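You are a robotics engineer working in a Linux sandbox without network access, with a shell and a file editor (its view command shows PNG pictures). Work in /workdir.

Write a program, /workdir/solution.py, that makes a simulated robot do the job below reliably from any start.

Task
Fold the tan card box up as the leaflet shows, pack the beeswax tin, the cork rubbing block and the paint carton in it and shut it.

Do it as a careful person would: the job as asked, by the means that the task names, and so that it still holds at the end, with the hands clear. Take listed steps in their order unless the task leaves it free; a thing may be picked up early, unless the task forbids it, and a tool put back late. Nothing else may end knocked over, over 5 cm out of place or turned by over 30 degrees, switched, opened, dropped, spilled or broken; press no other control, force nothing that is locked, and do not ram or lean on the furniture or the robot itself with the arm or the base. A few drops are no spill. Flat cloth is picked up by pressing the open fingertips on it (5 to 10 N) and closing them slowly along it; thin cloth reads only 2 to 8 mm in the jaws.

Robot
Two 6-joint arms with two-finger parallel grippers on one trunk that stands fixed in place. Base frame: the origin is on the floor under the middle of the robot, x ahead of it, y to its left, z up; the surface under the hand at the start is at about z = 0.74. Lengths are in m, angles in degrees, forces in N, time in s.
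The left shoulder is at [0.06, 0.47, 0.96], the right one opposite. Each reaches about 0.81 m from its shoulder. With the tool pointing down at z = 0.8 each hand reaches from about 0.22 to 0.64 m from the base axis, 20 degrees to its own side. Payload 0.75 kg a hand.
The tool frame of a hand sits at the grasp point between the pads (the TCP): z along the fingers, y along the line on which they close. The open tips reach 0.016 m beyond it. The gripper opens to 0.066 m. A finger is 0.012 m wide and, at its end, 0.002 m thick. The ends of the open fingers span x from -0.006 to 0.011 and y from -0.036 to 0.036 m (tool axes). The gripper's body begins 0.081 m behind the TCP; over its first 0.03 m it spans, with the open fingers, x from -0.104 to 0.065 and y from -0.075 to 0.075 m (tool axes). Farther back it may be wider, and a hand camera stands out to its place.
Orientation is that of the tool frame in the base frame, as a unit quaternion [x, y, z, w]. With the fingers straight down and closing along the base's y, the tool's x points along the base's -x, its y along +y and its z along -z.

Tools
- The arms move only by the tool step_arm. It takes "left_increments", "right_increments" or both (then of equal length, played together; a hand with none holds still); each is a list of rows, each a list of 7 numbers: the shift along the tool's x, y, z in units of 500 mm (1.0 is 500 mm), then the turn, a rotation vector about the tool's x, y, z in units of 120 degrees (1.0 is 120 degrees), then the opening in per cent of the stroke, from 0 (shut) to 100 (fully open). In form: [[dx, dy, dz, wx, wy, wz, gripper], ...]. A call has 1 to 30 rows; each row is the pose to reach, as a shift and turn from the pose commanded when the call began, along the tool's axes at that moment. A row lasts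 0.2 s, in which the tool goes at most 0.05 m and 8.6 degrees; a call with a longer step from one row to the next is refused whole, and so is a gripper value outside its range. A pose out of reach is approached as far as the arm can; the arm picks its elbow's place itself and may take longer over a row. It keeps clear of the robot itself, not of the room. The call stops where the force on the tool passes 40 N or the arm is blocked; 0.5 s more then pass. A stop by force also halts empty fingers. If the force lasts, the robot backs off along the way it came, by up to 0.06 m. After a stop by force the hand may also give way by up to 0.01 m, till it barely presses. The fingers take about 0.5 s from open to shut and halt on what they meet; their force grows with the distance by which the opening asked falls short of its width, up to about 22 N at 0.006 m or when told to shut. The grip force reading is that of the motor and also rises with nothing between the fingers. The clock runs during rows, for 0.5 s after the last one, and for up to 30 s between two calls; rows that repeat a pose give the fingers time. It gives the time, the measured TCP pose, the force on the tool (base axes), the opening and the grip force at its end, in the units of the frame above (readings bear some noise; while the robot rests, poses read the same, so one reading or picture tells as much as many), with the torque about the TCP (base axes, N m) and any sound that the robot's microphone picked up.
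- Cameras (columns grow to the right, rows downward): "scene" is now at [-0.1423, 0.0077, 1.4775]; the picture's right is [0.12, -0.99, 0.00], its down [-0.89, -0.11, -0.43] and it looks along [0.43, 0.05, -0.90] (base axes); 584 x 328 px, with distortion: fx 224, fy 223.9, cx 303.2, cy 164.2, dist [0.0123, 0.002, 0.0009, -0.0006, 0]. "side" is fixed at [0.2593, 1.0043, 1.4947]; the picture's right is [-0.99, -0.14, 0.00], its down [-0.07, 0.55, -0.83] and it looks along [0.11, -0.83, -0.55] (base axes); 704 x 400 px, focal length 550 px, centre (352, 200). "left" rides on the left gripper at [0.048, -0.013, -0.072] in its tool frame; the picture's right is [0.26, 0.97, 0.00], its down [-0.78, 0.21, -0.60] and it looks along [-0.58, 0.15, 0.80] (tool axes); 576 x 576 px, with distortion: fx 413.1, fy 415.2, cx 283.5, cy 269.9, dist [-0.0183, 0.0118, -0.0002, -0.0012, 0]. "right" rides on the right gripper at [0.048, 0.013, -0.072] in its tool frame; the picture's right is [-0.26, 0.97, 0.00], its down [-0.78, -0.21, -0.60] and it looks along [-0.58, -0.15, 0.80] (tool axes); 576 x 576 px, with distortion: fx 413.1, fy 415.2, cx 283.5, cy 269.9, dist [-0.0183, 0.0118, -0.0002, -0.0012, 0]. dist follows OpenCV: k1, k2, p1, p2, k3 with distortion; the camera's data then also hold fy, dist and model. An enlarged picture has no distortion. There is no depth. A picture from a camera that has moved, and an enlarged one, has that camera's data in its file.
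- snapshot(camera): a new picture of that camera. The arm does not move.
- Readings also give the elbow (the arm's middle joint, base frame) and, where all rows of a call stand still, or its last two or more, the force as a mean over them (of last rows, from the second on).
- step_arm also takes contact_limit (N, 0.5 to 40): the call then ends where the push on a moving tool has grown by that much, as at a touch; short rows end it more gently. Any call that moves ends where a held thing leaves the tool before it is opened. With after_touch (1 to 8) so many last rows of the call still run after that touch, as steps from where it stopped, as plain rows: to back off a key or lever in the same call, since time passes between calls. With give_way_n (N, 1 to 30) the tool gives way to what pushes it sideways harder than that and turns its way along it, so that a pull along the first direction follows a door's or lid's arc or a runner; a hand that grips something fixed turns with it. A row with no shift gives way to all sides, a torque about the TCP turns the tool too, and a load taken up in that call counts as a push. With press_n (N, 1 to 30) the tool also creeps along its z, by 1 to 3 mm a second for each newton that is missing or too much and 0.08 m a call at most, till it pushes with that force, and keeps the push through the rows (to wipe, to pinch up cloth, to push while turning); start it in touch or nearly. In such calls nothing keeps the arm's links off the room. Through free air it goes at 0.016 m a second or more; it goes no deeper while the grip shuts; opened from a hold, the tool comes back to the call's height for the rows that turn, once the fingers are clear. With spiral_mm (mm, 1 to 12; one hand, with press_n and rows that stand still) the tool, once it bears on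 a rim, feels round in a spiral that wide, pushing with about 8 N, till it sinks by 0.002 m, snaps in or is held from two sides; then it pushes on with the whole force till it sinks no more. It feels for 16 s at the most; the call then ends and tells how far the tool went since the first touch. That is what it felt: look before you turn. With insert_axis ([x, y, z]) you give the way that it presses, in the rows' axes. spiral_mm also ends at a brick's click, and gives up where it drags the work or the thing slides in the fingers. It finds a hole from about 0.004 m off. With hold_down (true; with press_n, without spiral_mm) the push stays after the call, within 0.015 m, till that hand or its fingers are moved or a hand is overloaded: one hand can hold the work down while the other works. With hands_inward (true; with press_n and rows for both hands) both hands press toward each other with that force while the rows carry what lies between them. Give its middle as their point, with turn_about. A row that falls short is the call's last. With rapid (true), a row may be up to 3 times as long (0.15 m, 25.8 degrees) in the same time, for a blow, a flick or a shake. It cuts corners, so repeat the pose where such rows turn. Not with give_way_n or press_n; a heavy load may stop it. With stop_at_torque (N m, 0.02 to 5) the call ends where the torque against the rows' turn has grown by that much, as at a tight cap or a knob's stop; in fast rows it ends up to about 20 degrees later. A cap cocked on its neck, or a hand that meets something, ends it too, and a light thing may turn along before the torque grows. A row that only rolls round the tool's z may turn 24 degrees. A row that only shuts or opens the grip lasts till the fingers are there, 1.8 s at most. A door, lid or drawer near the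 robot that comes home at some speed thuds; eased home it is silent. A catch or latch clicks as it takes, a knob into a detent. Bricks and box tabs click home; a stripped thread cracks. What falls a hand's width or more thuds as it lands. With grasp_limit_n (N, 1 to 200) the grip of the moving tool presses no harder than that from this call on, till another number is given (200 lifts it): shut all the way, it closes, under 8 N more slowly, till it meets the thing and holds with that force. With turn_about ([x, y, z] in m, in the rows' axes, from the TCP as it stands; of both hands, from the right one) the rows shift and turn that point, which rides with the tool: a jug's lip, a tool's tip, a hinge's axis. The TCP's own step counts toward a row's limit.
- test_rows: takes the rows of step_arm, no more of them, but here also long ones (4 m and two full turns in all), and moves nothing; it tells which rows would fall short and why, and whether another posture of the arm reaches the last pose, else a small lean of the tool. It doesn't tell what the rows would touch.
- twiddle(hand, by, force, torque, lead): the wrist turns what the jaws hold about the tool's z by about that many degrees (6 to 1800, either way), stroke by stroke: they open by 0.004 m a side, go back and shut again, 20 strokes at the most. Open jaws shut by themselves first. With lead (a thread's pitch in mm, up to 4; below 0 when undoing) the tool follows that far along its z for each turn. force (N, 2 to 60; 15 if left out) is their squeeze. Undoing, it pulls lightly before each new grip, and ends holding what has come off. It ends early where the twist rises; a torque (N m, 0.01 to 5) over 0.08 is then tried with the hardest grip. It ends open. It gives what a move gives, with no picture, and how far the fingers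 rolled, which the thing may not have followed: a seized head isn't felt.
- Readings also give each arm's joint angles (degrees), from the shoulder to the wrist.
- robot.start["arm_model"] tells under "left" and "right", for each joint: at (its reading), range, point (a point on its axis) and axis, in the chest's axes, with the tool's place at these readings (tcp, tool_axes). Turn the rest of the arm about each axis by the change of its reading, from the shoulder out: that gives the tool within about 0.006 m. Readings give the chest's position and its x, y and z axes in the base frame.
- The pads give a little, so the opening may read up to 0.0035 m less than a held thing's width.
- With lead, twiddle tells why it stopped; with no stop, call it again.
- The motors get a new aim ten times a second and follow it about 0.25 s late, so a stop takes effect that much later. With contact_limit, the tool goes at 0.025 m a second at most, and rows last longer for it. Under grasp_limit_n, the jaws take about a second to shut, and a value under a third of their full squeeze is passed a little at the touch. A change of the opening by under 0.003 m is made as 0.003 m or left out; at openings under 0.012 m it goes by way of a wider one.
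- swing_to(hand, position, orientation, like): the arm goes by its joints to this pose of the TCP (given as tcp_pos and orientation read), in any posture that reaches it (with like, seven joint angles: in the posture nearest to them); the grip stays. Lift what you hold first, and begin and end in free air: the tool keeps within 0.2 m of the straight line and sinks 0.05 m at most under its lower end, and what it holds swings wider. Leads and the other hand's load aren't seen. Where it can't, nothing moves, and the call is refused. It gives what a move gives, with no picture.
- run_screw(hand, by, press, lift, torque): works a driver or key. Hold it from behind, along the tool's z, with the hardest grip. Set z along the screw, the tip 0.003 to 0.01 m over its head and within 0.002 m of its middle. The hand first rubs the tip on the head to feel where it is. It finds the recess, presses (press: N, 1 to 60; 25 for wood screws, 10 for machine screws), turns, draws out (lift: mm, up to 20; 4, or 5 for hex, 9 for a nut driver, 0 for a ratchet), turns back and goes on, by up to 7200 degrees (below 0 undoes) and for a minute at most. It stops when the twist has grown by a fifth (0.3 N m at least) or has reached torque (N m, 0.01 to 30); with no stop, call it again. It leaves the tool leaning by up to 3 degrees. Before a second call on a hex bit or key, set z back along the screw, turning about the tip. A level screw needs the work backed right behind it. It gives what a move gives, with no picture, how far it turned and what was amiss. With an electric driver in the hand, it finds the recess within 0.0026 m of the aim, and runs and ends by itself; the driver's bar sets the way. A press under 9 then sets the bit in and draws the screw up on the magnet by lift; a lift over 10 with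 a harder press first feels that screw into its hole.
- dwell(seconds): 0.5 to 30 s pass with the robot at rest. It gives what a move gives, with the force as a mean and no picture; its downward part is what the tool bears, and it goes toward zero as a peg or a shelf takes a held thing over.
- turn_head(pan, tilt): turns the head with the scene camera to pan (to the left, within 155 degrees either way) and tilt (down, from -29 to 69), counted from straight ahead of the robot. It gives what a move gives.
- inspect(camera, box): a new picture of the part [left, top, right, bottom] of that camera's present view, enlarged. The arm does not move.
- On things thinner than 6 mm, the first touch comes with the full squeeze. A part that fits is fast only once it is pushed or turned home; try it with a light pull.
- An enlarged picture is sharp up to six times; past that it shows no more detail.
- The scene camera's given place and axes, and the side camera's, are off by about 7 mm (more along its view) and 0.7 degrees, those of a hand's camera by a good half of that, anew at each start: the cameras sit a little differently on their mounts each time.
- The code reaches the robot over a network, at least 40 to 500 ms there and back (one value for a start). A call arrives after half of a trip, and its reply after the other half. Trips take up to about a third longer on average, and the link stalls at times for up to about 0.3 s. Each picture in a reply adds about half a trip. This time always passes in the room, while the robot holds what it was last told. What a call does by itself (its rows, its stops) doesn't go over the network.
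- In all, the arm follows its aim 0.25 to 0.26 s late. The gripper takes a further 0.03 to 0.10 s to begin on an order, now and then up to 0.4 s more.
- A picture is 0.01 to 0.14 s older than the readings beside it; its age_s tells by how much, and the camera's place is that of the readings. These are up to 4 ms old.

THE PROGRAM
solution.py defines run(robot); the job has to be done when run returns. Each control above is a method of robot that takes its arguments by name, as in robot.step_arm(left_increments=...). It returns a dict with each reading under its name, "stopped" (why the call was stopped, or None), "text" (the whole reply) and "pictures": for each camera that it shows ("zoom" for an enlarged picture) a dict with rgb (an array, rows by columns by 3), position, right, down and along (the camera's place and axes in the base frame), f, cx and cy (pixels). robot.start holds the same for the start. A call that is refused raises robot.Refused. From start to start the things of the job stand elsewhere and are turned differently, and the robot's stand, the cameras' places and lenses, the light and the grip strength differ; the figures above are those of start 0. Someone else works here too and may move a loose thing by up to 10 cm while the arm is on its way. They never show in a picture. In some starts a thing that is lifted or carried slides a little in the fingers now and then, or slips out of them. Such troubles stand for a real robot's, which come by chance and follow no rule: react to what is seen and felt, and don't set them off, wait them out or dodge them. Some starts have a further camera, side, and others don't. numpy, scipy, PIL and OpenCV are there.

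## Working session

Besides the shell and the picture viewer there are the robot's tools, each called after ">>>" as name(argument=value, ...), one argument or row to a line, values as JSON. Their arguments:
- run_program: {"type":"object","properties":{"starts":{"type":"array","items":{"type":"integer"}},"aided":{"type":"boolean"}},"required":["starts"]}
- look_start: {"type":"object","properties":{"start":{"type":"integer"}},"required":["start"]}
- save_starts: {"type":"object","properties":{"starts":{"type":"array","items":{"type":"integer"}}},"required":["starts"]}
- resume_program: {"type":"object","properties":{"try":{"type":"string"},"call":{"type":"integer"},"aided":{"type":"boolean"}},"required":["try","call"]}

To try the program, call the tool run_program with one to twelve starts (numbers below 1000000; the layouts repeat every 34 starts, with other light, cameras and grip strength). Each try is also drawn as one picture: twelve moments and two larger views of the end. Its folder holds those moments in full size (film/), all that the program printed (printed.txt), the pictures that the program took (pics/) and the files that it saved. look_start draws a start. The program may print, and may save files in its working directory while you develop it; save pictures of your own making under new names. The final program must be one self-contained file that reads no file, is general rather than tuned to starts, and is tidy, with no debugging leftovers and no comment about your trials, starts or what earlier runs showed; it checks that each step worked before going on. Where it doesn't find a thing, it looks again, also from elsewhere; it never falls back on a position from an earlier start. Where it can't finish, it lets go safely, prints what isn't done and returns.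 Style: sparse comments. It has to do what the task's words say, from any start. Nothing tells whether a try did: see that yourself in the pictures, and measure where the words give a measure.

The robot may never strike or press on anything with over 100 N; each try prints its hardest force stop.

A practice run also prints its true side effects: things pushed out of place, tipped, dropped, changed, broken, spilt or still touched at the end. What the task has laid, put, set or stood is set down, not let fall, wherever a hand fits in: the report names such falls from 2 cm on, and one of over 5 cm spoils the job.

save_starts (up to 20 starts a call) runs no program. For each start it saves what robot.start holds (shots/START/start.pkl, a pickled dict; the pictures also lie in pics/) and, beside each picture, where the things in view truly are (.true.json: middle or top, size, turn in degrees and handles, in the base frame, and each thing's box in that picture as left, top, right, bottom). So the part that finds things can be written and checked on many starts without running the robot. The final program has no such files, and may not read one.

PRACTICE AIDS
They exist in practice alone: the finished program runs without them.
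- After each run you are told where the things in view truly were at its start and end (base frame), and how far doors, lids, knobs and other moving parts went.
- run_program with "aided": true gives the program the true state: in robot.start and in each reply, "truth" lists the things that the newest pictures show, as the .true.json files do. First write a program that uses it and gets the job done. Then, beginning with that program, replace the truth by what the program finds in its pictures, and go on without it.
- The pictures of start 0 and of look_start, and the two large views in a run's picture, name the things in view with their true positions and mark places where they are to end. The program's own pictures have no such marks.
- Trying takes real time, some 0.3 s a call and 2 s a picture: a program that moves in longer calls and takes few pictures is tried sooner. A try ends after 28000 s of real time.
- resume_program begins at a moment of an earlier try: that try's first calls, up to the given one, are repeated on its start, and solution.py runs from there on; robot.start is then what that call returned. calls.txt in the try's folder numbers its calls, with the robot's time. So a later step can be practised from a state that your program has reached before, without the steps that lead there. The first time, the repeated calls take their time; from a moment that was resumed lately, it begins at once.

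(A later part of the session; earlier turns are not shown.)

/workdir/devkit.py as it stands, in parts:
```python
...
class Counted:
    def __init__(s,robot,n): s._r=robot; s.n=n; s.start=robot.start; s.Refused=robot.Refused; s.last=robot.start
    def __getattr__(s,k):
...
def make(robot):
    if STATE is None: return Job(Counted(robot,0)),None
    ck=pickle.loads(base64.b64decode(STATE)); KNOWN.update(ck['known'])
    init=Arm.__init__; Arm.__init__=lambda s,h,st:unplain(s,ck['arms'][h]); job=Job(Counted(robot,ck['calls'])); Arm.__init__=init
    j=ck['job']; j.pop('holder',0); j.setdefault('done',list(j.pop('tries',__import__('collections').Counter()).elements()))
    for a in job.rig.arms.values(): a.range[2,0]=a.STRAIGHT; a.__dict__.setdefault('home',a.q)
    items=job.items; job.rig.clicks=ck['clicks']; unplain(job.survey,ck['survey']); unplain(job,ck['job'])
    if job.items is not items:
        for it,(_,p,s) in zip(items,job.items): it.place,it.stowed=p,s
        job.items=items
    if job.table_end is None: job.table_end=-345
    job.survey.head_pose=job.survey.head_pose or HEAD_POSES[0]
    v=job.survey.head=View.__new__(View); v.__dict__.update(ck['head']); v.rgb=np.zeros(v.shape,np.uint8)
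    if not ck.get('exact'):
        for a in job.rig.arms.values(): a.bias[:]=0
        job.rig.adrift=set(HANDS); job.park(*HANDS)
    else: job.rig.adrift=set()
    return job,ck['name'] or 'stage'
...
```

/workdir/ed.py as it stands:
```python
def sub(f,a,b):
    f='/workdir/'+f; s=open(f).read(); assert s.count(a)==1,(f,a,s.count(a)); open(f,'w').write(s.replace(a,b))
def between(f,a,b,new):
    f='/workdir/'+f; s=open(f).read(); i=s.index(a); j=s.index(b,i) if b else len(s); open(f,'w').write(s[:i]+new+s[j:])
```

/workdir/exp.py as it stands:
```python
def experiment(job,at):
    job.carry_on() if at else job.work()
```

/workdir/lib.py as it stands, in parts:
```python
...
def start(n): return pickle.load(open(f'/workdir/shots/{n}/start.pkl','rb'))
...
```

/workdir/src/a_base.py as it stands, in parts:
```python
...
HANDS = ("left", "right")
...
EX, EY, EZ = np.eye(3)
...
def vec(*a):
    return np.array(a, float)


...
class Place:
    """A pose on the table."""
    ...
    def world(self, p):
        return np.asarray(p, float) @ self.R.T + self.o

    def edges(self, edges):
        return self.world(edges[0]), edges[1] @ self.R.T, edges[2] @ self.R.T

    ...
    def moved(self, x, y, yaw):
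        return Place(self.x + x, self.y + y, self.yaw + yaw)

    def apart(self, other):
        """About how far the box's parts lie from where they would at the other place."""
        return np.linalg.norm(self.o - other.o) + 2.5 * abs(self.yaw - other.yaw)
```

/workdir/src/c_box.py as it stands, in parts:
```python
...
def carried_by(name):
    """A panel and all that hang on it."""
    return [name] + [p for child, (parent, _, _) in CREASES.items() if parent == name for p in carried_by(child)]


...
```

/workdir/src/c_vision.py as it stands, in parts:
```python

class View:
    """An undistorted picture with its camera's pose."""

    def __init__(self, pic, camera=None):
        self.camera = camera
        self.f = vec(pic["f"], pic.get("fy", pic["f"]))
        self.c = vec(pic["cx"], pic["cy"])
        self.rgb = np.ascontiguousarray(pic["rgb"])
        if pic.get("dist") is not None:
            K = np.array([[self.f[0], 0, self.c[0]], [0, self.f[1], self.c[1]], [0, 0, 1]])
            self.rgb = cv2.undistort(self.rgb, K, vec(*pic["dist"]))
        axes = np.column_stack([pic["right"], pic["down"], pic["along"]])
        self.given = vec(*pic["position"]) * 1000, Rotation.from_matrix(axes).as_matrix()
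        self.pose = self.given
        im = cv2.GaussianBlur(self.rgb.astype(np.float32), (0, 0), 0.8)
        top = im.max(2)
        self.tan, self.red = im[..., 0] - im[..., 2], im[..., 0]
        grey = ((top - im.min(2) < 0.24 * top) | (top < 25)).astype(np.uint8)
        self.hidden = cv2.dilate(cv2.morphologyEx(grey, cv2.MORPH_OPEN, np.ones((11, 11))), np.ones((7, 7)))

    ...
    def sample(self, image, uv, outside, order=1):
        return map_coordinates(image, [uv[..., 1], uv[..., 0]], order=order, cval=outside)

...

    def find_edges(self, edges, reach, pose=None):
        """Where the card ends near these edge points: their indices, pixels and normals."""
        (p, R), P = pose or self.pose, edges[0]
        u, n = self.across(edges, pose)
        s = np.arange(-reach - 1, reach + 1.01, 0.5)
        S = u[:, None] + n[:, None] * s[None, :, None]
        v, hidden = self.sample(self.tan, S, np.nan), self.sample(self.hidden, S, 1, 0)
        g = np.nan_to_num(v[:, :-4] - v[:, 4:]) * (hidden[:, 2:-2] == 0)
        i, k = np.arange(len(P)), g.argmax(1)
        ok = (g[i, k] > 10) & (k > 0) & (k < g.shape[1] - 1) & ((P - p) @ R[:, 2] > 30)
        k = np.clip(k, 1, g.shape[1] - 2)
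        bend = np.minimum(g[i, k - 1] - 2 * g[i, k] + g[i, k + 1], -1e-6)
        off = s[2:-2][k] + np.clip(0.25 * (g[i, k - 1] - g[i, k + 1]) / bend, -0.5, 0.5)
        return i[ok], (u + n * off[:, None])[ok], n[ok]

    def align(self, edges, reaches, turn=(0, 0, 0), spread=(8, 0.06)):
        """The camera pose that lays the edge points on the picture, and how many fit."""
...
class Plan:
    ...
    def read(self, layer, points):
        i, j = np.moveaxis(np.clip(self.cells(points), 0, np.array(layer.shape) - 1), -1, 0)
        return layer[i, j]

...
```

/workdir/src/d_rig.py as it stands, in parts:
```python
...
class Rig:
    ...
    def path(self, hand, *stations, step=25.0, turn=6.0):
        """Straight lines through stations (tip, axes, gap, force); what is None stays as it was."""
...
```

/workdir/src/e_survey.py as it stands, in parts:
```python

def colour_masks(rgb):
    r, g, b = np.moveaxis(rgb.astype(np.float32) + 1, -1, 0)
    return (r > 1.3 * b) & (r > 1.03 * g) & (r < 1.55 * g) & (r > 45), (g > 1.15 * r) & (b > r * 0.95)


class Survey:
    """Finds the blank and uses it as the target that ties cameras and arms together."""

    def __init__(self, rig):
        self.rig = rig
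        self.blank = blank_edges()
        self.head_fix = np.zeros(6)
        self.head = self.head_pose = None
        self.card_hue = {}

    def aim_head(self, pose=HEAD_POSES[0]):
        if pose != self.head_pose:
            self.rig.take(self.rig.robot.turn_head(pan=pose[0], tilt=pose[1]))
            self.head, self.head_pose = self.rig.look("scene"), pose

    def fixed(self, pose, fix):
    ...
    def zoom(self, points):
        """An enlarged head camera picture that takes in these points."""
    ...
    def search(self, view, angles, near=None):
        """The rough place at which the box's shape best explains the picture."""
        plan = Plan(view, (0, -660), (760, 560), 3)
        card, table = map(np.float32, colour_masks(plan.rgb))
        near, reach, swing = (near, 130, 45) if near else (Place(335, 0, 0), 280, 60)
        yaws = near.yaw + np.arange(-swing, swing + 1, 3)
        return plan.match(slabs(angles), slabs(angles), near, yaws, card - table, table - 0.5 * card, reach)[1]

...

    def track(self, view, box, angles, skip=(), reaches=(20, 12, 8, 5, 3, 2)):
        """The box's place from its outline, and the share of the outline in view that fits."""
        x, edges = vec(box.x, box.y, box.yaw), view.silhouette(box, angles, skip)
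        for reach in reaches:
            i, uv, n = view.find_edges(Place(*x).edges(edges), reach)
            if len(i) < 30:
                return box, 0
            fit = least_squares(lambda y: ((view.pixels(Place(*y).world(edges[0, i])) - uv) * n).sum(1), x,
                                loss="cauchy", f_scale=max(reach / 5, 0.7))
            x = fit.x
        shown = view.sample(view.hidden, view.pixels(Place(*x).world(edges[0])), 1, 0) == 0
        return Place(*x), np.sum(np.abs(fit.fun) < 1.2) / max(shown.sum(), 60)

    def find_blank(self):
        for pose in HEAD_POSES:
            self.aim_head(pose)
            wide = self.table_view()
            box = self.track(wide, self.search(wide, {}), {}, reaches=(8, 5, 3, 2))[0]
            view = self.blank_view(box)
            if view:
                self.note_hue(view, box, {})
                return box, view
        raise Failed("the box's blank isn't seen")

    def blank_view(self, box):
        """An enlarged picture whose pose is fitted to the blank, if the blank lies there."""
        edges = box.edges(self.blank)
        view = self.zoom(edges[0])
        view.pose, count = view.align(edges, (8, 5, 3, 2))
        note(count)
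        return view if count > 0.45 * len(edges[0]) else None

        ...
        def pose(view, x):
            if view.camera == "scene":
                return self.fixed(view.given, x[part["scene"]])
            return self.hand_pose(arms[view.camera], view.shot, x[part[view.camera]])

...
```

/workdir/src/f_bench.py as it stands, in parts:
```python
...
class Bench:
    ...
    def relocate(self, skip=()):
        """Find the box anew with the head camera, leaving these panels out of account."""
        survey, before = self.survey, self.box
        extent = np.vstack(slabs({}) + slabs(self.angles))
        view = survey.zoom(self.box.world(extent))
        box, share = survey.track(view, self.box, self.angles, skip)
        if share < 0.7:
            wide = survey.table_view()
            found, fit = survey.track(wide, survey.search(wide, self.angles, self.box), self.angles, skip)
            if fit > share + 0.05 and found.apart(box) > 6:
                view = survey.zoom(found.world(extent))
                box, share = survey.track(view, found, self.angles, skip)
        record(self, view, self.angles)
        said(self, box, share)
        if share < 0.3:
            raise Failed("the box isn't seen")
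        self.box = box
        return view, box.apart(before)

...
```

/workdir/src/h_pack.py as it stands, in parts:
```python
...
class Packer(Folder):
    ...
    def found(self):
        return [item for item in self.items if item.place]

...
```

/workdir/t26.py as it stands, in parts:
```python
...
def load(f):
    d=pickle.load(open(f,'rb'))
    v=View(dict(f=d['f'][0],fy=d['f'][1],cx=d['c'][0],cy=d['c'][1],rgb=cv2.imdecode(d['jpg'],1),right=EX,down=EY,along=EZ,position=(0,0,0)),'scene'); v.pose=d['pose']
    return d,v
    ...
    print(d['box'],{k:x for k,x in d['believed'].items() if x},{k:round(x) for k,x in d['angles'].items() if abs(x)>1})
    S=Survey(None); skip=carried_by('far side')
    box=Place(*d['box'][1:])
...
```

View /workdir/m.png

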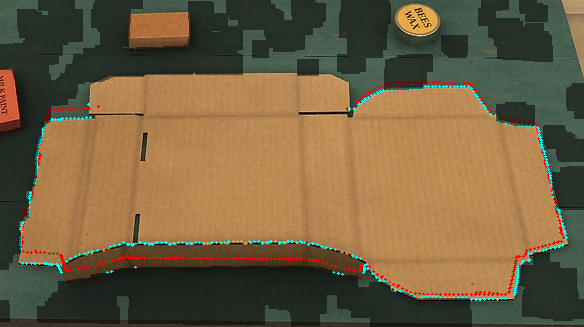

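```bash
cd /workdir && ls shots | wc -l; ls runs | wc -l; cat > t27.py <<'E'
from t26 import *
rows=[]
for run in sorted(glob.glob('runs/*')):
    fs=sorted(glob.glob(run+'/view*.pkl'))
    key=run.split('start')[-1]
    for f in fs[:8]:
        try: d,v=load(f)
        except Exception as e: continue
        cam=d.get('camera')
        if any(r[0]==key and r[1]==cam for r in rows): continue
        im=cv2.GaussianBlur(v.rgb.astype(np.float32),(0,0),0.8)+1e-3; r,g,b=np.moveaxis(im,-1,0)
        t=(g>1.08*r)&(g>35)
        if t.sum()<3000: continue
        sat=(im.max(2)-im.min(2))/im.max(2)
        rows.append((key,cam,np.median(im[t],0),np.percentile(sat[t],[10,50]),np.percentile((g/r)[t],[10,50]),(v.hidden[t]>0).mean()))
rows.sort(key=lambda r:r[3][1])
for r in rows[:14]+rows[-4:]: print(r[0],r[1],r[2].round(),(100*r[3]).round(),(100*r[4]).round(),'%.2f'%r[5])
print(len(rows))
E
python3 t27.py
```

```text
34
136
1029 left [62. 81. 69.] [20. 22.] [124. 129.] 0.76
1031 right [59. 75. 66.] [19. 22.] [124. 129.] 0.67
1029 scene [70. 90. 74.] [20. 22.] [124. 129.] 0.60
30 scene [75. 99. 83.] [21. 24.] [126. 131.] 0.39
1031 scene [68. 91. 78.] [22. 25.] [128. 134.] 0.10
33 left [74. 99. 89.] [23. 26.] [130. 135.] 0.19
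1051 scene [62. 83. 73.] [23. 26.] [129. 135.] 0.07
1031 left [52. 71. 63.] [23. 26.] [130. 135.] 0.05
30 left [67. 93. 80.] [24. 27.] [131. 136.] 0.06
1028 left [60. 82. 74.] [24. 27.] [132. 137.] 0.07
1024 left [48. 67. 59.] [24. 27.] [132. 137.] 0.06
1021 left [52. 71. 60.] [24. 27.] [131. 137.] 0.05
1048 left [52. 72. 64.] [24. 27.] [131. 137.] 0.04
1030 scene [ 74. 102.  91.] [24. 27.] [132. 138.] 0.05
28 left [49. 75. 70.] [30. 34.] [143. 151.] 0.07
22 left [48. 73. 69.] [31. 34.] [145. 152.] 0.03
1023 left [45. 72. 68.] [33. 36.] [149. 157.] 0.07
4 scene [48. 77. 74.] [28. 38.] [139. 162.] 0.10
67
```

```bash
cd /workdir && cat src/d_rig.py src/a_base.py; cat dryall.sh; cat > t28.py <<'E'
from t26 import *
rows=[]
for s in sorted(glob.glob('shots/*/start.pkl')):
    d=pickle.load(open(s,'rb'))
    for cam,p in d['pictures'].items():
        if cam=='side': continue
        im=cv2.blur(np.asarray(p['rgb']),(5,5)).astype(np.float32)+1; r,g,b=np.moveaxis(im,-1,0)
        t=(g>1.15*r)&(b>0.95*r)&(b<1.1*g)&(g>35)
        c=(r>1.3*b)&(r>1.03*g)&(r<1.55*g)&(r>45)
        m=np.median(im[t]/g[t][:,None],0)
        dark=(im.max(2)<60)&~t&(im.max(2)>20)&~c
        rows.append((s.split('/')[1],cam,t.mean(),m,np.median(im[dark]/g[dark][:,None],0)))
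for cam in('scene','left','right'):
    R=[r for r in rows if r[1]==cam]
    M=np.array([r[3] for r in R]); D=np.array([r[4] for r in R])
    np.set_printoptions(precision=3)
    print(cam,'share min',min(r[2] for r in R),'table',M.min(0),np.median(M,0),M.max(0),'dark',D.min(0),np.median(D,0),D.max(0),'bal',(D/M).min(0),(D/M).max(0))
E
python3 t28.py
```

```text
def tool(look, point=0.0, lean=0.0):
    """Tool axes: its camera faces the bearing `look`, its fingers lean toward the bearing `point`."""
    R = rot(EZ, look) @ np.diag([-1.0, 1, -1])
    return rot(vec(*polar(1, point - 90), 0), lean) @ R


class Rig:
    """Moves the fingertips along paths given in the base frame."""

    def __init__(self, robot):
        self.robot = robot
        self.arms = {h: Arm(h, robot.start) for h in HANDS}
        self.reply = robot.start
        self.carrying = False
        self.adrift = set(HANDS)
        self.clicks = 0

    def take(self, reply):
        self.reply = reply
        self.clicks += str(reply.get("heard")).count("click")
        for arm in self.arms.values():
            arm.read(reply)

    def path(self, hand, *stations, step=25.0, turn=6.0):
        """Straight lines through stations (tip, axes, gap, force); what is None stays as it was."""
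        arm = self.arms[hand]
        (p, R), gap, out = arm.goal, arm.gap, []
        for station in stations:
            p1, R1, gap1, force = (*station, None, None, None)[:4]
            p1, R1 = p if p1 is None else p1, R if R1 is None else R1
            gap = gap if gap1 is None else gap1
            w = logm(R.T @ R1)
            n = max(1, int(np.ceil(max(np.linalg.norm(p1 - p) / step, np.degrees(np.linalg.norm(w)) / turn))))
            out += [(p + (p1 - p) * k / n, R @ expm(w * k / n), gap, force) for k in range(1, n + 1)]
            p, R = p1, R1
        return out

    def rows(self, aims):
        """The hands' aims side by side, in steps that are short enough for a row."""
        count = max(map(len, aims.values()), default=0)
        aims = {h: a + a[-1:] * (count - len(a)) for h, a in aims.items()}
        last, rows = {h: (*self.arms[h].aim, self.arms[h].gap) for h in aims}, []
        for k in range(count):
            turns = {h: logm(last[h][1].T @ aims[h][k][1]) for h in aims}
            n = 1 + int(max(max(np.linalg.norm(aims[h][k][0] - last[h][0]) / 48,
                                np.degrees(np.linalg.norm(turns[h])) / 8.3) for h in aims))
            for t in np.arange(1, n + 1) / n:
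                rows.append({h: (last[h][0] + (aims[h][k][0] - last[h][0]) * t,
                                 last[h][1] @ expm(turns[h] * t), aims[h][k][2]) for h in aims})
            last = rows[-1]
        return rows

    def send(self, aims, **options):
        rows = self.rows(aims)
        while rows:
            part, call = rows[:30], {}
            for h in part[0]:
                p0, R0 = self.arms[h].aim
                call[h + "_increments"] = [
                    [*(R0.T @ (p - p0) / 500).tolist(), *(np.degrees(logm(R0.T @ R)) / 120).tolist(),
                     float(np.clip(gap / STROKE * 100, 0, 100))] for p, R, gap in (row[h] for row in part)]
                self.arms[h].aim, self.arms[h].gap = part[-1][h][:2], part[-1][h][2]
            self.take(self.robot.step_arm(**call, **options))
            stop = self.reply["stopped"]
            self.note_shortfall()
            if not stop:
                rows = rows[30:]
                continue
            # A stop sets the commanded poses of both hands to their measured ones.
            before = {h: (*arm.aim, arm.gap) for h, arm in self.arms.items()}
            for arm in self.arms.values():
                arm.aim = arm.reading
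            self.adrift.update(HANDS)
            if "left the tool" not in stop or self.carrying:
                for arm in self.arms.values():
                    arm.goal = arm.pose()
                raise Stopped(stop[:90])
            note('(slipped off)')
            rows = [{**before, **row} for row in rows[max(int(re.search(r"\d+", stop).group()) - 2, 0):]]
            rows = self.rows({h: [row[h] for row in rows] for h in HANDS})

    def note_shortfall(self):
        """Where a pose was out of reach, the robot's commanded pose is no longer the aim kept here."""
        for hand, short in re.findall(r"(\w+) hand out of reach.*short by ([\d.]+) m", self.reply["text"]):
            self.adrift.add(hand)
            note('(short %s)' % short)
            if float(short) > 0.012 and not self.reply["stopped"]:
                self.arms[hand].aim = self.arms[hand].reading
                raise Failed("the %s hand fell short of its aim" % hand)

    def swing(self, hand, tip, R):
        """Go by the joints, in free air. It also makes the commanded pose and the aim one again."""
        arm = self.arms[hand]
        q = arm.wanted = arm.ik(tip, R, arm.home)[0]
        p, Q, _ = arm.fk(q + arm.lag(arm.fk(q)[2]))
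        self.take(self.robot.swing_to(hand=hand, position=(p / 1000).tolist(),
                                      orientation=Rotation.from_matrix(Q).as_quat().tolist(),
                                      like=np.insert(np.degrees(q), 2, 0).tolist()))
        arm.aim, arm.goal = (p, Q), (tip, R)
        self.adrift.discard(hand)

    def play(self, paths, **options):
        aims = {h: self.arms[h].aims(path) for h, path in paths.items()}
        for h, path in paths.items():
            self.arms[h].goal = path[-1][:2]
        self.send(aims, **options)

    def move(self, hand, *stations, step=25.0, turn=6.0, **options):
        self.play({hand: self.path(hand, *stations, step=step, turn=turn)}, **options)

    def miss(self, hand):
        arm = self.arms[hand]
        return arm.pose()[0] - arm.goal[0]

    def settle(self, hand, within=1.5, tries=3):
        """In free air: correct what the friction left over."""
        arm = self.arms[hand]
        for _ in range(tries):
            if np.linalg.norm(self.miss(hand)) < within:
                break
            short = arm.wanted - arm.q
            lagging = (short * arm.way > 0) & (np.abs(arm.way) > 0.6)
            arm.bias = np.clip(arm.bias + 0.6 * np.clip(short, -0.005, 0.005) * lagging, -0.008, 0.008)
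            self.move(hand, (None,))

    def insist(self, hand, way, force):
        """Against a load: push on by what the hand is still short of its goal."""
        arm = self.arms[hand]
        goal, extra = arm.goal, 0
        for _ in range(3):
            self.take(self.robot.dwell(seconds=1))
            short = (goal[0] - arm.pose()[0]) @ way
            if short < 1 or extra > 5:
                break
            extra += min(short, 4)
            self.move(hand, (goal[0] + extra * way, None, None, force * way))
        arm.goal = goal

    def look(self, camera):
        return View(self.robot.snapshot(camera=camera)["pictures"][camera], camera)

import re
from contextlib import suppress
from itertools import islice, product

import cv2
import numpy as np
from scipy.ndimage import map_coordinates
from scipy.optimize import least_squares
from scipy.spatial.transform import Rotation

# Lengths are in mm. The box frame lies on the table under the middle of the
# box's floor: Y points to the front wall, X to the side away from the robot.
TABLE = 740.0
DECK = 186, 838  # front and top of the robot's own body, with a margin
CARD = 3.0
TIP = 16.0
STROKE = 66.0
HANDS = ("left", "right")
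SIDE = {"left": 1, "right": -1}
HEAD_POSES = (0, 52), (20, 45), (-20, 60), (0, 62)
EX, EY, EZ = np.eye(3)


class Failed(Exception):
    pass


class Stopped(Failed):
    pass


def vec(*a):
    return np.array(a, float)


def unit(v):
    return np.asarray(v, float) / np.linalg.norm(v)


def expm(w):
    return cv2.Rodrigues(np.asarray(w, float))[0]


def logm(R):
    return Rotation.from_matrix(R).as_rotvec()


def rot(axis, deg):
    return expm(unit(axis) * np.radians(deg))


def frame(z, y):
    z = unit(z)
    y = unit(y - z * (z @ y))
    return np.column_stack([np.cross(y, z), y, z])


def polar(r, deg):
    return r * np.cos(np.radians(deg)), r * np.sin(np.radians(deg))


class Place:
    """A pose on the table."""

    def __init__(self, x, y, yaw):
        self.x, self.y, self.yaw = x, y, yaw
        self.o, self.R = vec(x, y, TABLE), rot(EZ, yaw)

    def world(self, p):
        return np.asarray(p, float) @ self.R.T + self.o

    def edges(self, edges):
        return self.world(edges[0]), edges[1] @ self.R.T, edges[2] @ self.R.T

    def local(self, p):
        return (np.asarray(p, float) - self.o) @ self.R

    def moved(self, x, y, yaw):
        return Place(self.x + x, self.y + y, self.yaw + yaw)

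    def apart(self, other):
        """About how far the box's parts lie from where they would at the other place."""
        return np.linalg.norm(self.o - other.o) + 2.5 * abs(self.yaw - other.yaw)

echo ${@:-$(seq 0 33)} | tr " " "\n" | xargs -P2 -I{} python3 dry.py {} -f 2>&1 | sed 's/paint carton/PC/g;s/cork rubbing block/CB/g;s/beeswax tin/BT/g;s/fetching the //g;s/packing the /P /g;s/moving aside the /A /g;s/Trouble in [^|]*there is no free way for the/NOWAY/g;s/slide [A-Z]* //g;s/left/l/g;s/right/r/g;s/  */ /g' | sed 's#\.0##g;s#, #,#g' | cut -c1-230
scene share min 0.09901227865018376 table [0.637 1.    0.835] [0.719 1.    0.904] [0.771 1.    0.968] dark [0.941 1.    0.881] [1.065 1.    0.933] [1.13 1.   1.  ] bal [1.427 1.    1.017] [1.513 1.    1.068]
left share min 0.3088770736882716 table [0.618 1.    0.833] [0.72  1.    0.903] [0.792 1.    0.984] dark [0.9   1.    0.825] [1.054 1.    0.908] [1.194 1.    1.029] bal [1.428 1.    0.909] [1.593 1.    1.069]
right share min 0.07675359278549383 table [0.672 1.    0.848] [0.711 1.    0.917] [0.757 1.    0.975] dark [1.    1.    0.863] [1.056 1.    0.921] [1.14 1.   1.  ] bal [1.432 1.    0.967] [1.538 1.    1.051]
```

```bash
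cd /workdir && cat > t29.py <<'E'
from t26 import *
import random
def gains(rgb):
    im=cv2.blur(rgb,(5,5)).astype(np.float32)+1
    t=colour_masks(im)[1]&(im[...,1]>35)
    return vec(0.72,1,0.905)/np.median(im[t]/im[t][:,1:2],0)
def mk(d,bal,thr):
    rgb=cv2.imdecode(d['jpg'],1)
    if bal: rgb=np.uint8(np.clip(rgb*gains(rgb)+0.5,0,255))
    v=View(dict(f=d['f'][0],fy=d['f'][1],cx=d['c'][0],cy=d['c'][1],rgb=rgb,right=EX,down=EY,along=EZ,position=(0,0,0)),'scene'); v.pose=d['pose']
    im=cv2.GaussianBlur(rgb.astype(np.float32),(0,0),0.8); top=im.max(2)
    grey=((top-im.min(2)<thr*top)|(top<25)).astype(np.uint8)
    v.hidden=cv2.dilate(cv2.morphologyEx(grey,cv2.MORPH_OPEN,np.ones((11,11))),np.ones((7,7)))
    return v
if __name__=='__main__':
    random.seed(1)
    fs=[f for f in sorted(glob.glob('runs/10[0-9]*/view*.pkl')+glob.glob('runs/09[0-9]*/view*.pkl'))]
    H=[f for f in fs if pickle.load(open(f,'rb'))['tag']=='hand']; random.shuffle(H)
    ims=[]
    for f in ['runs/105_start1029/view118.pkl']+H[:7]:
        d=pickle.load(open(f,'rb'))
        for bal,thr in((0,.24),(1,.2)):
            v=mk(d,bal,thr); im=v.rgb.copy(); im[v.hidden>0,2]=255; ims.append(cv2.resize(im,(280,280)))
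    cv2.imwrite('m.png',np.vstack([np.hstack(ims[k:k+4]) for k in range(0,16,4)])[...,::-1])
E
python3 t29.py
```

```text
(no output)
```

View /workdir/m.png

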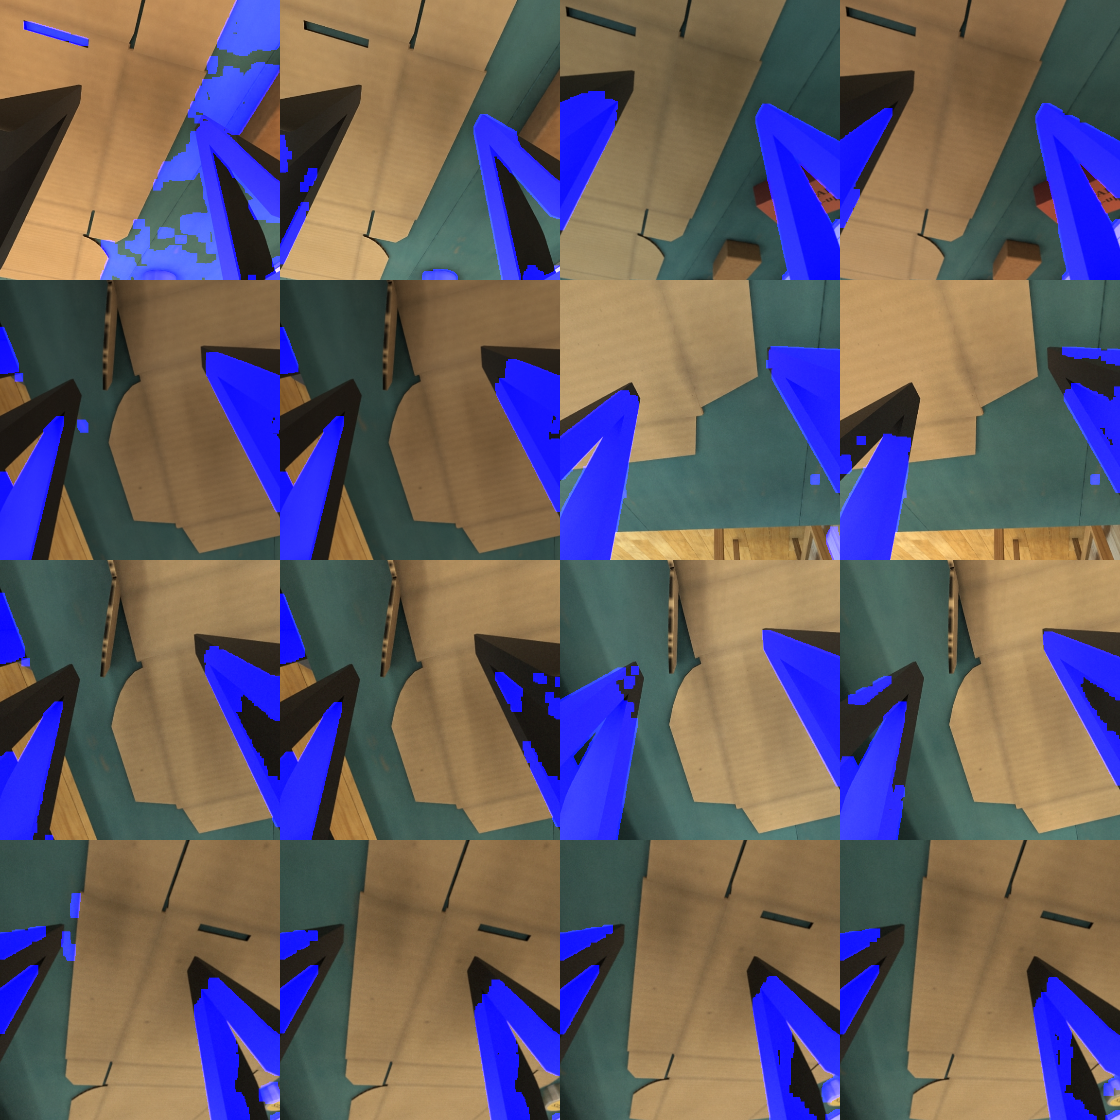

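```bash
cd /workdir && sed -i 's/grey=((top-im.min(2)<thr\*top)|(top<25))/grey=((top-im.min(2)<thr*top)\&((im[...,1]<1.13*im[...,0])|(not bal))|(top<25))/; s/(1,.2))/(1,.35))/' t29.py && python3 t29.py
```

```text
(no output)
```

View /workdir/m.png

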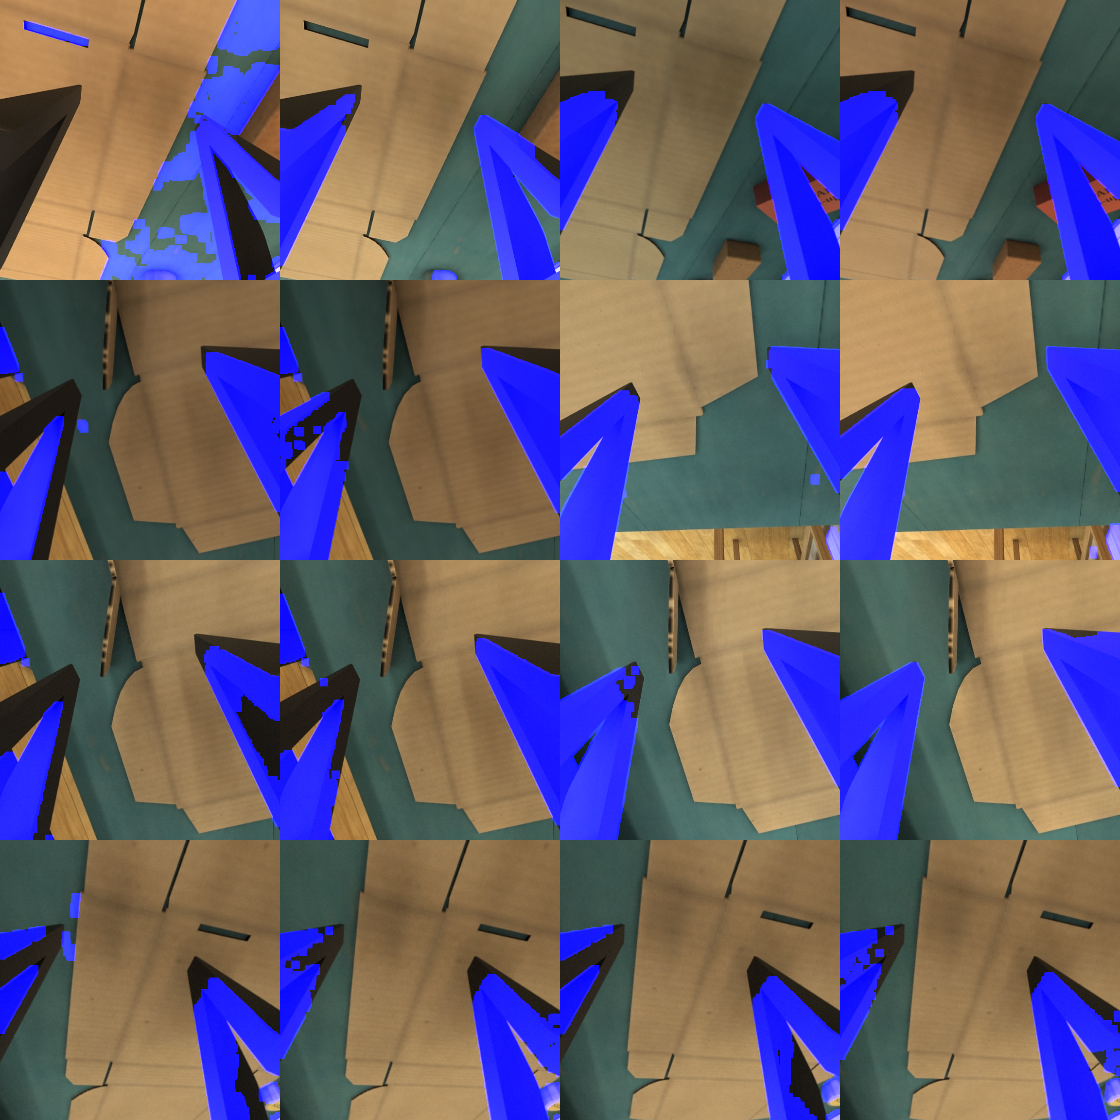

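```bash
cd /workdir && cp -r src src_bak_0030 && grep -n "look(\|View(" src/*.py devkit.py dry.py exp.py | cut -c1-170; cat dry.py | head -70
```

```text
src/d_rig.py:140:    def look(self, camera):
src/d_rig.py:141:        return View(self.robot.snapshot(camera=camera)["pictures"][camera], camera)
src/e_survey.py:20:            self.head, self.head_pose = self.rig.look("scene"), pose
src/e_survey.py:34:        view = View(self.rig.robot.inspect(camera="scene", box=[int(v) for v in box])["pictures"]["zoom"], "scene")
src/e_survey.py:122:        arm, view = self.rig.arms[hand], self.rig.look(hand)
devkit.py:67:    if not hasattr(job.rig,'side'): job.rig.side=job.rig.look('side')
"""Dry run of solution.py on an ideal robot: catches errors, prints clearances."""
import pickle,sys,os,io,contextlib,numpy as np,itertools,json,glob
from scipy.spatial import cKDTree
from scipy.spatial.transform import Rotation
os.makedirs('/tmp/dry',exist_ok=True); os.chdir('/tmp/dry')
src=open('/workdir/solution.py').read(); S={'__name__':'sol'}; exec(compile(src,'solution.py','exec'),S)
N=sys.argv[1]; start=pickle.load(open(f'/workdir/shots/{N}/start.pkl','rb'))
T={}
for f in glob.glob(f'/workdir/shots/{N}/**/*.true.json',recursive=True):
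    d=json.load(open(f)); d=d if isinstance(d,list) else d.get('things') or d.get('truth') or list(d.values())[0]
    T.update({t['name']:t for t in d})
Place=S['Place']
def tp(n,add=0):
    t=T[n]; return Place(t['centre'][0]*1000,t['centre'][1]*1000,(t.get('yaw',0)+add+180)%360-180)
def block(x,y,h,d=7):
    g=[np.linspace(a,b,max(2,int((b-a)/d)+1)) for a,b in(x,y,h)]
    P=np.array(list(itertools.product(*g))); m=np.zeros(len(P),bool)
    for k in range(3): m|=(P[:,k]==g[k][0])|(P[:,k]==g[k][-1])
    return P[m]*(1,1,-1)
def cloud(hand,gap):
    s=-1 if hand=='left' else 1
    B=[block((-25,25),(-77,77),(90,115)),block((-37,30),(-40,40),(90,115)),block((30,65),(s*13-22,s*13+22),(85,107)),block((-117,-65),(-25,25),(108,153)),block((-65,-30),(-20,20),(115,135)),block((-30,30),(-35,35),(115,225))]
    F=[(x,sg*(gap/2+y),-h) for sg in(1,-1) for h in np.arange(0,90,4) for x in np.linspace(np.interp(h,(0,50,70,90),(0,-20,-27,-27)),np.interp(h,(0,50,70,90),(10,21,31,31)),5) for y in(min(h*.105,8),min(1.5+h*.47,36))]
    return np.vstack(B),np.array(F)
class Refused(Exception): pass
class Fake:
    Refused=Refused
    def __init__(s): s.start=dict(start); s.job=None; s.n=0; s.held=0
    def reply(s):
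        r=dict(start); r['stopped']=None; r['truth']=[]; r['text']=''
        for h,a in s.job.rig.arms.items():
            q=getattr(a,'wanted',a.q); p,R,_=a.fk(q)
            r[h+'_tcp_pos']=p/1000; r[h+'_orientation']=Rotation.from_matrix(R).as_quat(); r[h+'_joint angles']=np.insert(np.degrees(q),2,0); r[h+'_gripper_width']=(max(a.gap,s.held)+(12 if a.gap==48 and not s.held else 0))/1000; r[h+'_finger_force']=10.*(a.gap<60)
        return r
    def __getattr__(s,k):
        def f(**kw):
            r=s.reply(); r['pictures']={**start['pictures'],'zoom':start['pictures']['scene']}; return r
        return f
fake=Fake(); _make=S['make']
def make(r):
    job,at=_make(r); fake.job=job; return job,at
S['make']=make
def arm_pts(a,q):
    R,t,pts=np.eye(3),np.zeros(3),[]
    for ax,c,d in zip(a.axes,a.points,q-a.at):
        pts.append(R@c+t); Q=S['expm'](ax*d); t,R=t+R@(c-Q@c),R@Q
    return np.vstack([np.linspace(pts[2],pts[4],20)])
BAD={}
_play=S['Rig'].play
def play(self,paths,**o):
    n=max(map(len,paths.values()),default=0); worst={}; qs={h:a.q for h,a in self.arms.items()}
    for k in range(n):
        C={}
        for h,a in self.arms.items():
            tip,R,gap=paths[h][min(k,len(paths[h])-1)][:3] if h in paths else (*a.goal,a.gap)
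            qs[h],miss=a.ik(tip,R,qs[h]); B,F=cloud(h,gap); C[h]=(B@R.T+tip,F@R.T+tip,arm_pts(a,qs[h]))
            if h in paths:
                A=np.vstack(C[h][:2])
                for key,v in(('deck',np.maximum(A[:,0]-177,A[:,2]-830).min()),('table',C[h][0][:,2].min()-740),('reach',25-miss*20),('elbow',np.degrees(np.abs(np.c_[qs[h],qs[h]]-a.range).min())+10)): worst[h[0]+key]=min(worst.get(h[0]+key,999),v)
        L,Rr=np.vstack(C['left'][:2]),np.vstack(C['right'][:2])
        d=min(cKDTree(L).query(Rr)[0].min(),cKDTree(L).query(C['right'][2])[0].min()-32,cKDTree(Rr).query(C['left'][2])[0].min()-32)
        worst['hands']=min(worst.get('hands',999),d)
    bad={k:round(float(v)) for k,v in worst.items() if v<15}
    if bad:
        import traceback
        key=' '.join([f'{f.name}:{f.lineno}' for f in traceback.extract_stack() if f.filename=='solution.py' and f.name not in('run','move','experiment','work','carry_on','<lambda>')][-3:])
        for k,v in bad.items(): BAD.setdefault(key,{})[k]=min(v,BAD.get(key,{}).get(k,99))
    return _play(self,paths,**o)
if '-f' not in sys.argv: S['Rig'].play=play
J=S['Job']; S['record']=S['spotted']=S['checkpoint']=lambda *a,**k:None
```

```bash
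cd /workdir && cat > /tmp/e.py <<'E'
import sys; sys.path.insert(0,'/workdir')
from ed import sub
sub('src/c_vision.py','''

class View:
    """An undistorted picture with its camera's pose."""

    def __init__(self, pic, camera=None):
''','''

def colour_masks(rgb):
    """Where a picture shows card, and where the green table top."""
    r, g, b = np.moveaxis(rgb.astype(np.float32) + 1, -1, 0)
    return (r > 1.3 * b) & (r > 1.03 * g) & (r < 1.55 * g) & (r > 45), (g > 1.15 * r) & (b > r * 0.95)


def colour_gains(rgb):
    """What takes a camera's colour cast out, going by the table top."""
    im = cv2.blur(np.ascontiguousarray(rgb), (5, 5)).astype(np.float32) + 1
    table = im[colour_masks(im)[1] & (im[..., 1] > 35)]
    return TABLE_TINT / np.median(table / table[:, 1:2], 0) if len(table) > 2000 else np.ones(3)


class View:
    """An undistorted picture with its camera's pose."""

    def __init__(self, pic, camera, gains=1):
''')
sub('src/c_vision.py','self.rgb = np.ascontiguousarray(pic["rgb"])','self.rgb = np.ascontiguousarray(np.clip(pic["rgb"] * gains + 0.5, 0, 255), np.uint8)')
sub('src/c_vision.py','grey = ((top - im.min(2) < 0.24 * top) | (top < 25)).astype(np.uint8)','grey = np.uint8((top - im.min(2) < 0.35 * top) & (im[..., 1] < 1.13 * self.red) | (top < 25))')
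s=open('src/e_survey.py').read(); a=s.index('def colour_masks'); b=s.index('class Survey'); open('src/e_survey.py','w').write(s[:a]+s[b:])
sub('src/e_survey.py','''        self.card_hue = {}
''','''        self.card_hue = {}
        self.gains = {camera: colour_gains(pic["rgb"]) for camera, pic in rig.robot.start["pictures"].items()}

    def look(self, camera):
        return View(self.rig.robot.snapshot(camera=camera)["pictures"][camera], camera, self.gains[camera])
''')
sub('src/e_survey.py','self.rig.look("scene")','self.look("scene")')
sub('src/e_survey.py','self.rig.look(hand)','self.look(hand)')
sub('src/e_survey.py','''        view = View(self.rig.robot.inspect(camera="scene", box=[int(v) for v in box])["pictures"]["zoom"], "scene")
''','''        pic = self.rig.robot.inspect(camera="scene", box=[int(v) for v in box])["pictures"]["zoom"]
        view = View(pic, "scene", self.gains["scene"])
''')
sub('src/d_rig.py','''

    def look(self, camera):
        return View(self.robot.snapshot(camera=camera)["pictures"][camera], camera)
''','\n')
sub('src/a_base.py','''EX, EY, EZ''','''TABLE_TINT = np.array([0.72, 1, 0.905])
EX, EY, EZ''')
sub('devkit.py',"job.rig.side=job.rig.look('side')","job.rig.side=View(job.rig.robot.snapshot(camera='side')['pictures']['side'],'side')")
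sub('devkit.py',"    if job.table_end is None: job.table_end=-345\n","    if job.table_end is None: job.table_end=-345\n    for c in HANDS+('scene',): job.survey.gains.setdefault(c,1)\n")
sub('devkit.py',"s.start=robot.start;","s.start={'pictures':{},**robot.start};")
E
python3 /tmp/e.py; tail -5 src/d_rig.py; head -5 src/e_survey.py
sed -i 's/S=Survey(None)/S=Survey.__new__(Survey)/' t26.py
cat > t30.py <<'E'
from t26 import *
import random
S=Survey.__new__(Survey)
def mk(d):
    rgb=cv2.imdecode(d['jpg'],1)
    v=View(dict(f=d['f'][0],fy=d['f'][1],cx=d['c'][0],cy=d['c'][1],rgb=rgb,right=EX,down=EY,along=EZ,position=(0,0,0)),'scene',colour_gains(rgb)); v.pose=d['pose']
    return v
if __name__=='__main__':
    random.seed(int(sys.argv[1])); rng=np.random.default_rng(int(sys.argv[1]))
    fs=sorted(glob.glob('runs/10[0-9]*/view*.pkl')); random.shuffle(fs)
    res=[]
    for f in fs:
        d=pickle.load(open(f,'rb'))
        if d['tag'] or d['camera']!='scene': continue
        v=mk(d); ang={k:float(x) for k,x in d['angles'].items()}
        t=d['truth']['tan card box']; 
        ref,s0=S.track(v,Place(t['centre'][0]*1000+2,t['centre'][1]*1000,t['yaw']%360-180),ang,(),(8,5,3,2))
        if s0<0.6: continue
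        tan=v.tan
        for k in range(3):
            st=ref.moved(*rng.uniform(-1,1,3)*(15,15,3)); row=[]
            for clip in(None,30,45):
                v.tan=tan if clip is None else np.minimum(tan,clip)
                b,s=S.track(v,st,ang,(),(20,12,8)); v.tan=tan
                b,s=S.track(v,b,ang,(),(5,3,2)); row.append(b.apart(ref)>4)
            res.append(row)
        if len(res)>200: break
    print(len(res),np.sum(res,0))
E
time (python3 t30.py 1 & python3 t30.py 2; wait)
```

```text
                break
            extra += min(short, 4)
            self.move(hand, (goal[0] + extra * way, None, None, force * way))
        arm.goal = goal


class Survey:
    """Finds the blank and uses it as the target that ties cameras and arms together."""

    def __init__(self, rig):
201 [1 0 0]
201 [0 0 0]
real	0m31.041s
user	1m1.355s
sys	0m0.260s
```

```bash
cd /workdir && cat > /tmp/e.py <<'E'
import sys; sys.path.insert(0,'/workdir')
from ed import sub
sub('src/c_vision.py','''    def find_edges(self, edges, reach, pose=None):
        """Where the card ends near these edge points: their indices, pixels and normals."""''','''    def find_edges(self, edges, reach, pose=None, cap=255):
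        """Where the card ends near these edge points: their indices, pixels and normals.

        A low cap hides the steps from lit to shaded card."""''')
sub('src/c_vision.py','v, hidden = self.sample(self.tan, S, np.nan), self','v, hidden = np.minimum(self.sample(self.tan, S, np.nan), cap), self')
sub('src/e_survey.py','view.find_edges(Place(*x).edges(edges), reach)','view.find_edges(Place(*x).edges(edges), reach, cap=35 if reach > 6 else 255)')
sub('src/f_bench.py','''            found, fit = survey.track(wide, survey.search(wide, self.angles, self.box), self.angles, skip)
            if fit > share + 0.05 and found.apart(box) > 6:
                view = survey.zoom(found.world(extent))
                box, share = survey.track(view, found, self.angles, skip)
''','''            found, fit = survey.track(wide, survey.search(wide, self.angles, self.box), self.angles, skip, NEAR_REACHES)
            if fit > share + 0.05 and found.apart(box) > 6:
                view = survey.zoom(found.world(extent))
                box, share = survey.track(view, found, self.angles, skip, NEAR_REACHES)
''')
sub('src/e_survey.py','self.search(wide, {}), {}, reaches=(8, 5, 3, 2))','self.search(wide, {}), {}, reaches=NEAR_REACHES)')
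sub('src/e_survey.py','view.align(edges, (8, 5, 3, 2))','view.align(edges, NEAR_REACHES)')
sub('src/e_survey.py','reaches=(20, 12, 8, 5, 3, 2))','reaches=(20, 12, *NEAR_REACHES))')
sub('src/a_base.py','EX, EY, EZ','NEAR_REACHES = 8, 5, 3, 2  # pixels within which edges are sought, round by round\nEX, EY, EZ')
E
python3 /tmp/e.py; cat > t31.py <<'E'
from t30 import *
for n in (130,134,138,142):
    d=pickle.load(open(f'runs/105_start1029/view{n}.pkl','rb')); v=mk(d)
    b,s=S.track(v,Place(*d['box'][1:]),d['believed'],carried_by('far side')); print('%.0f %.0f %.1f %.2f'%(b.x,b.y,b.yaw,s))
E
python3 t31.py; ls t*.py | tr '\n' ' '; grep -l find_item t*.py
```

```text
370 44 1.1 0.74
370 49 1.1 0.71
368 43 1.1 0.80
369 44 1.1 0.72
t1.py t10.py t11.py t12.py t13.py t14.py t15.py t16.py t17.py t18.py t19.py t2.py t20.py t21.py t22.py t23.py t24.py t25.py t26.py t27.py t28.py t29.py t3.py t30.py t31.py t4.py t5.py t6.py t7.py t8.py t9.py tab.py t15.py
t16.py
t19.py
t2.py
t21.py
t3.py
t4.py
```

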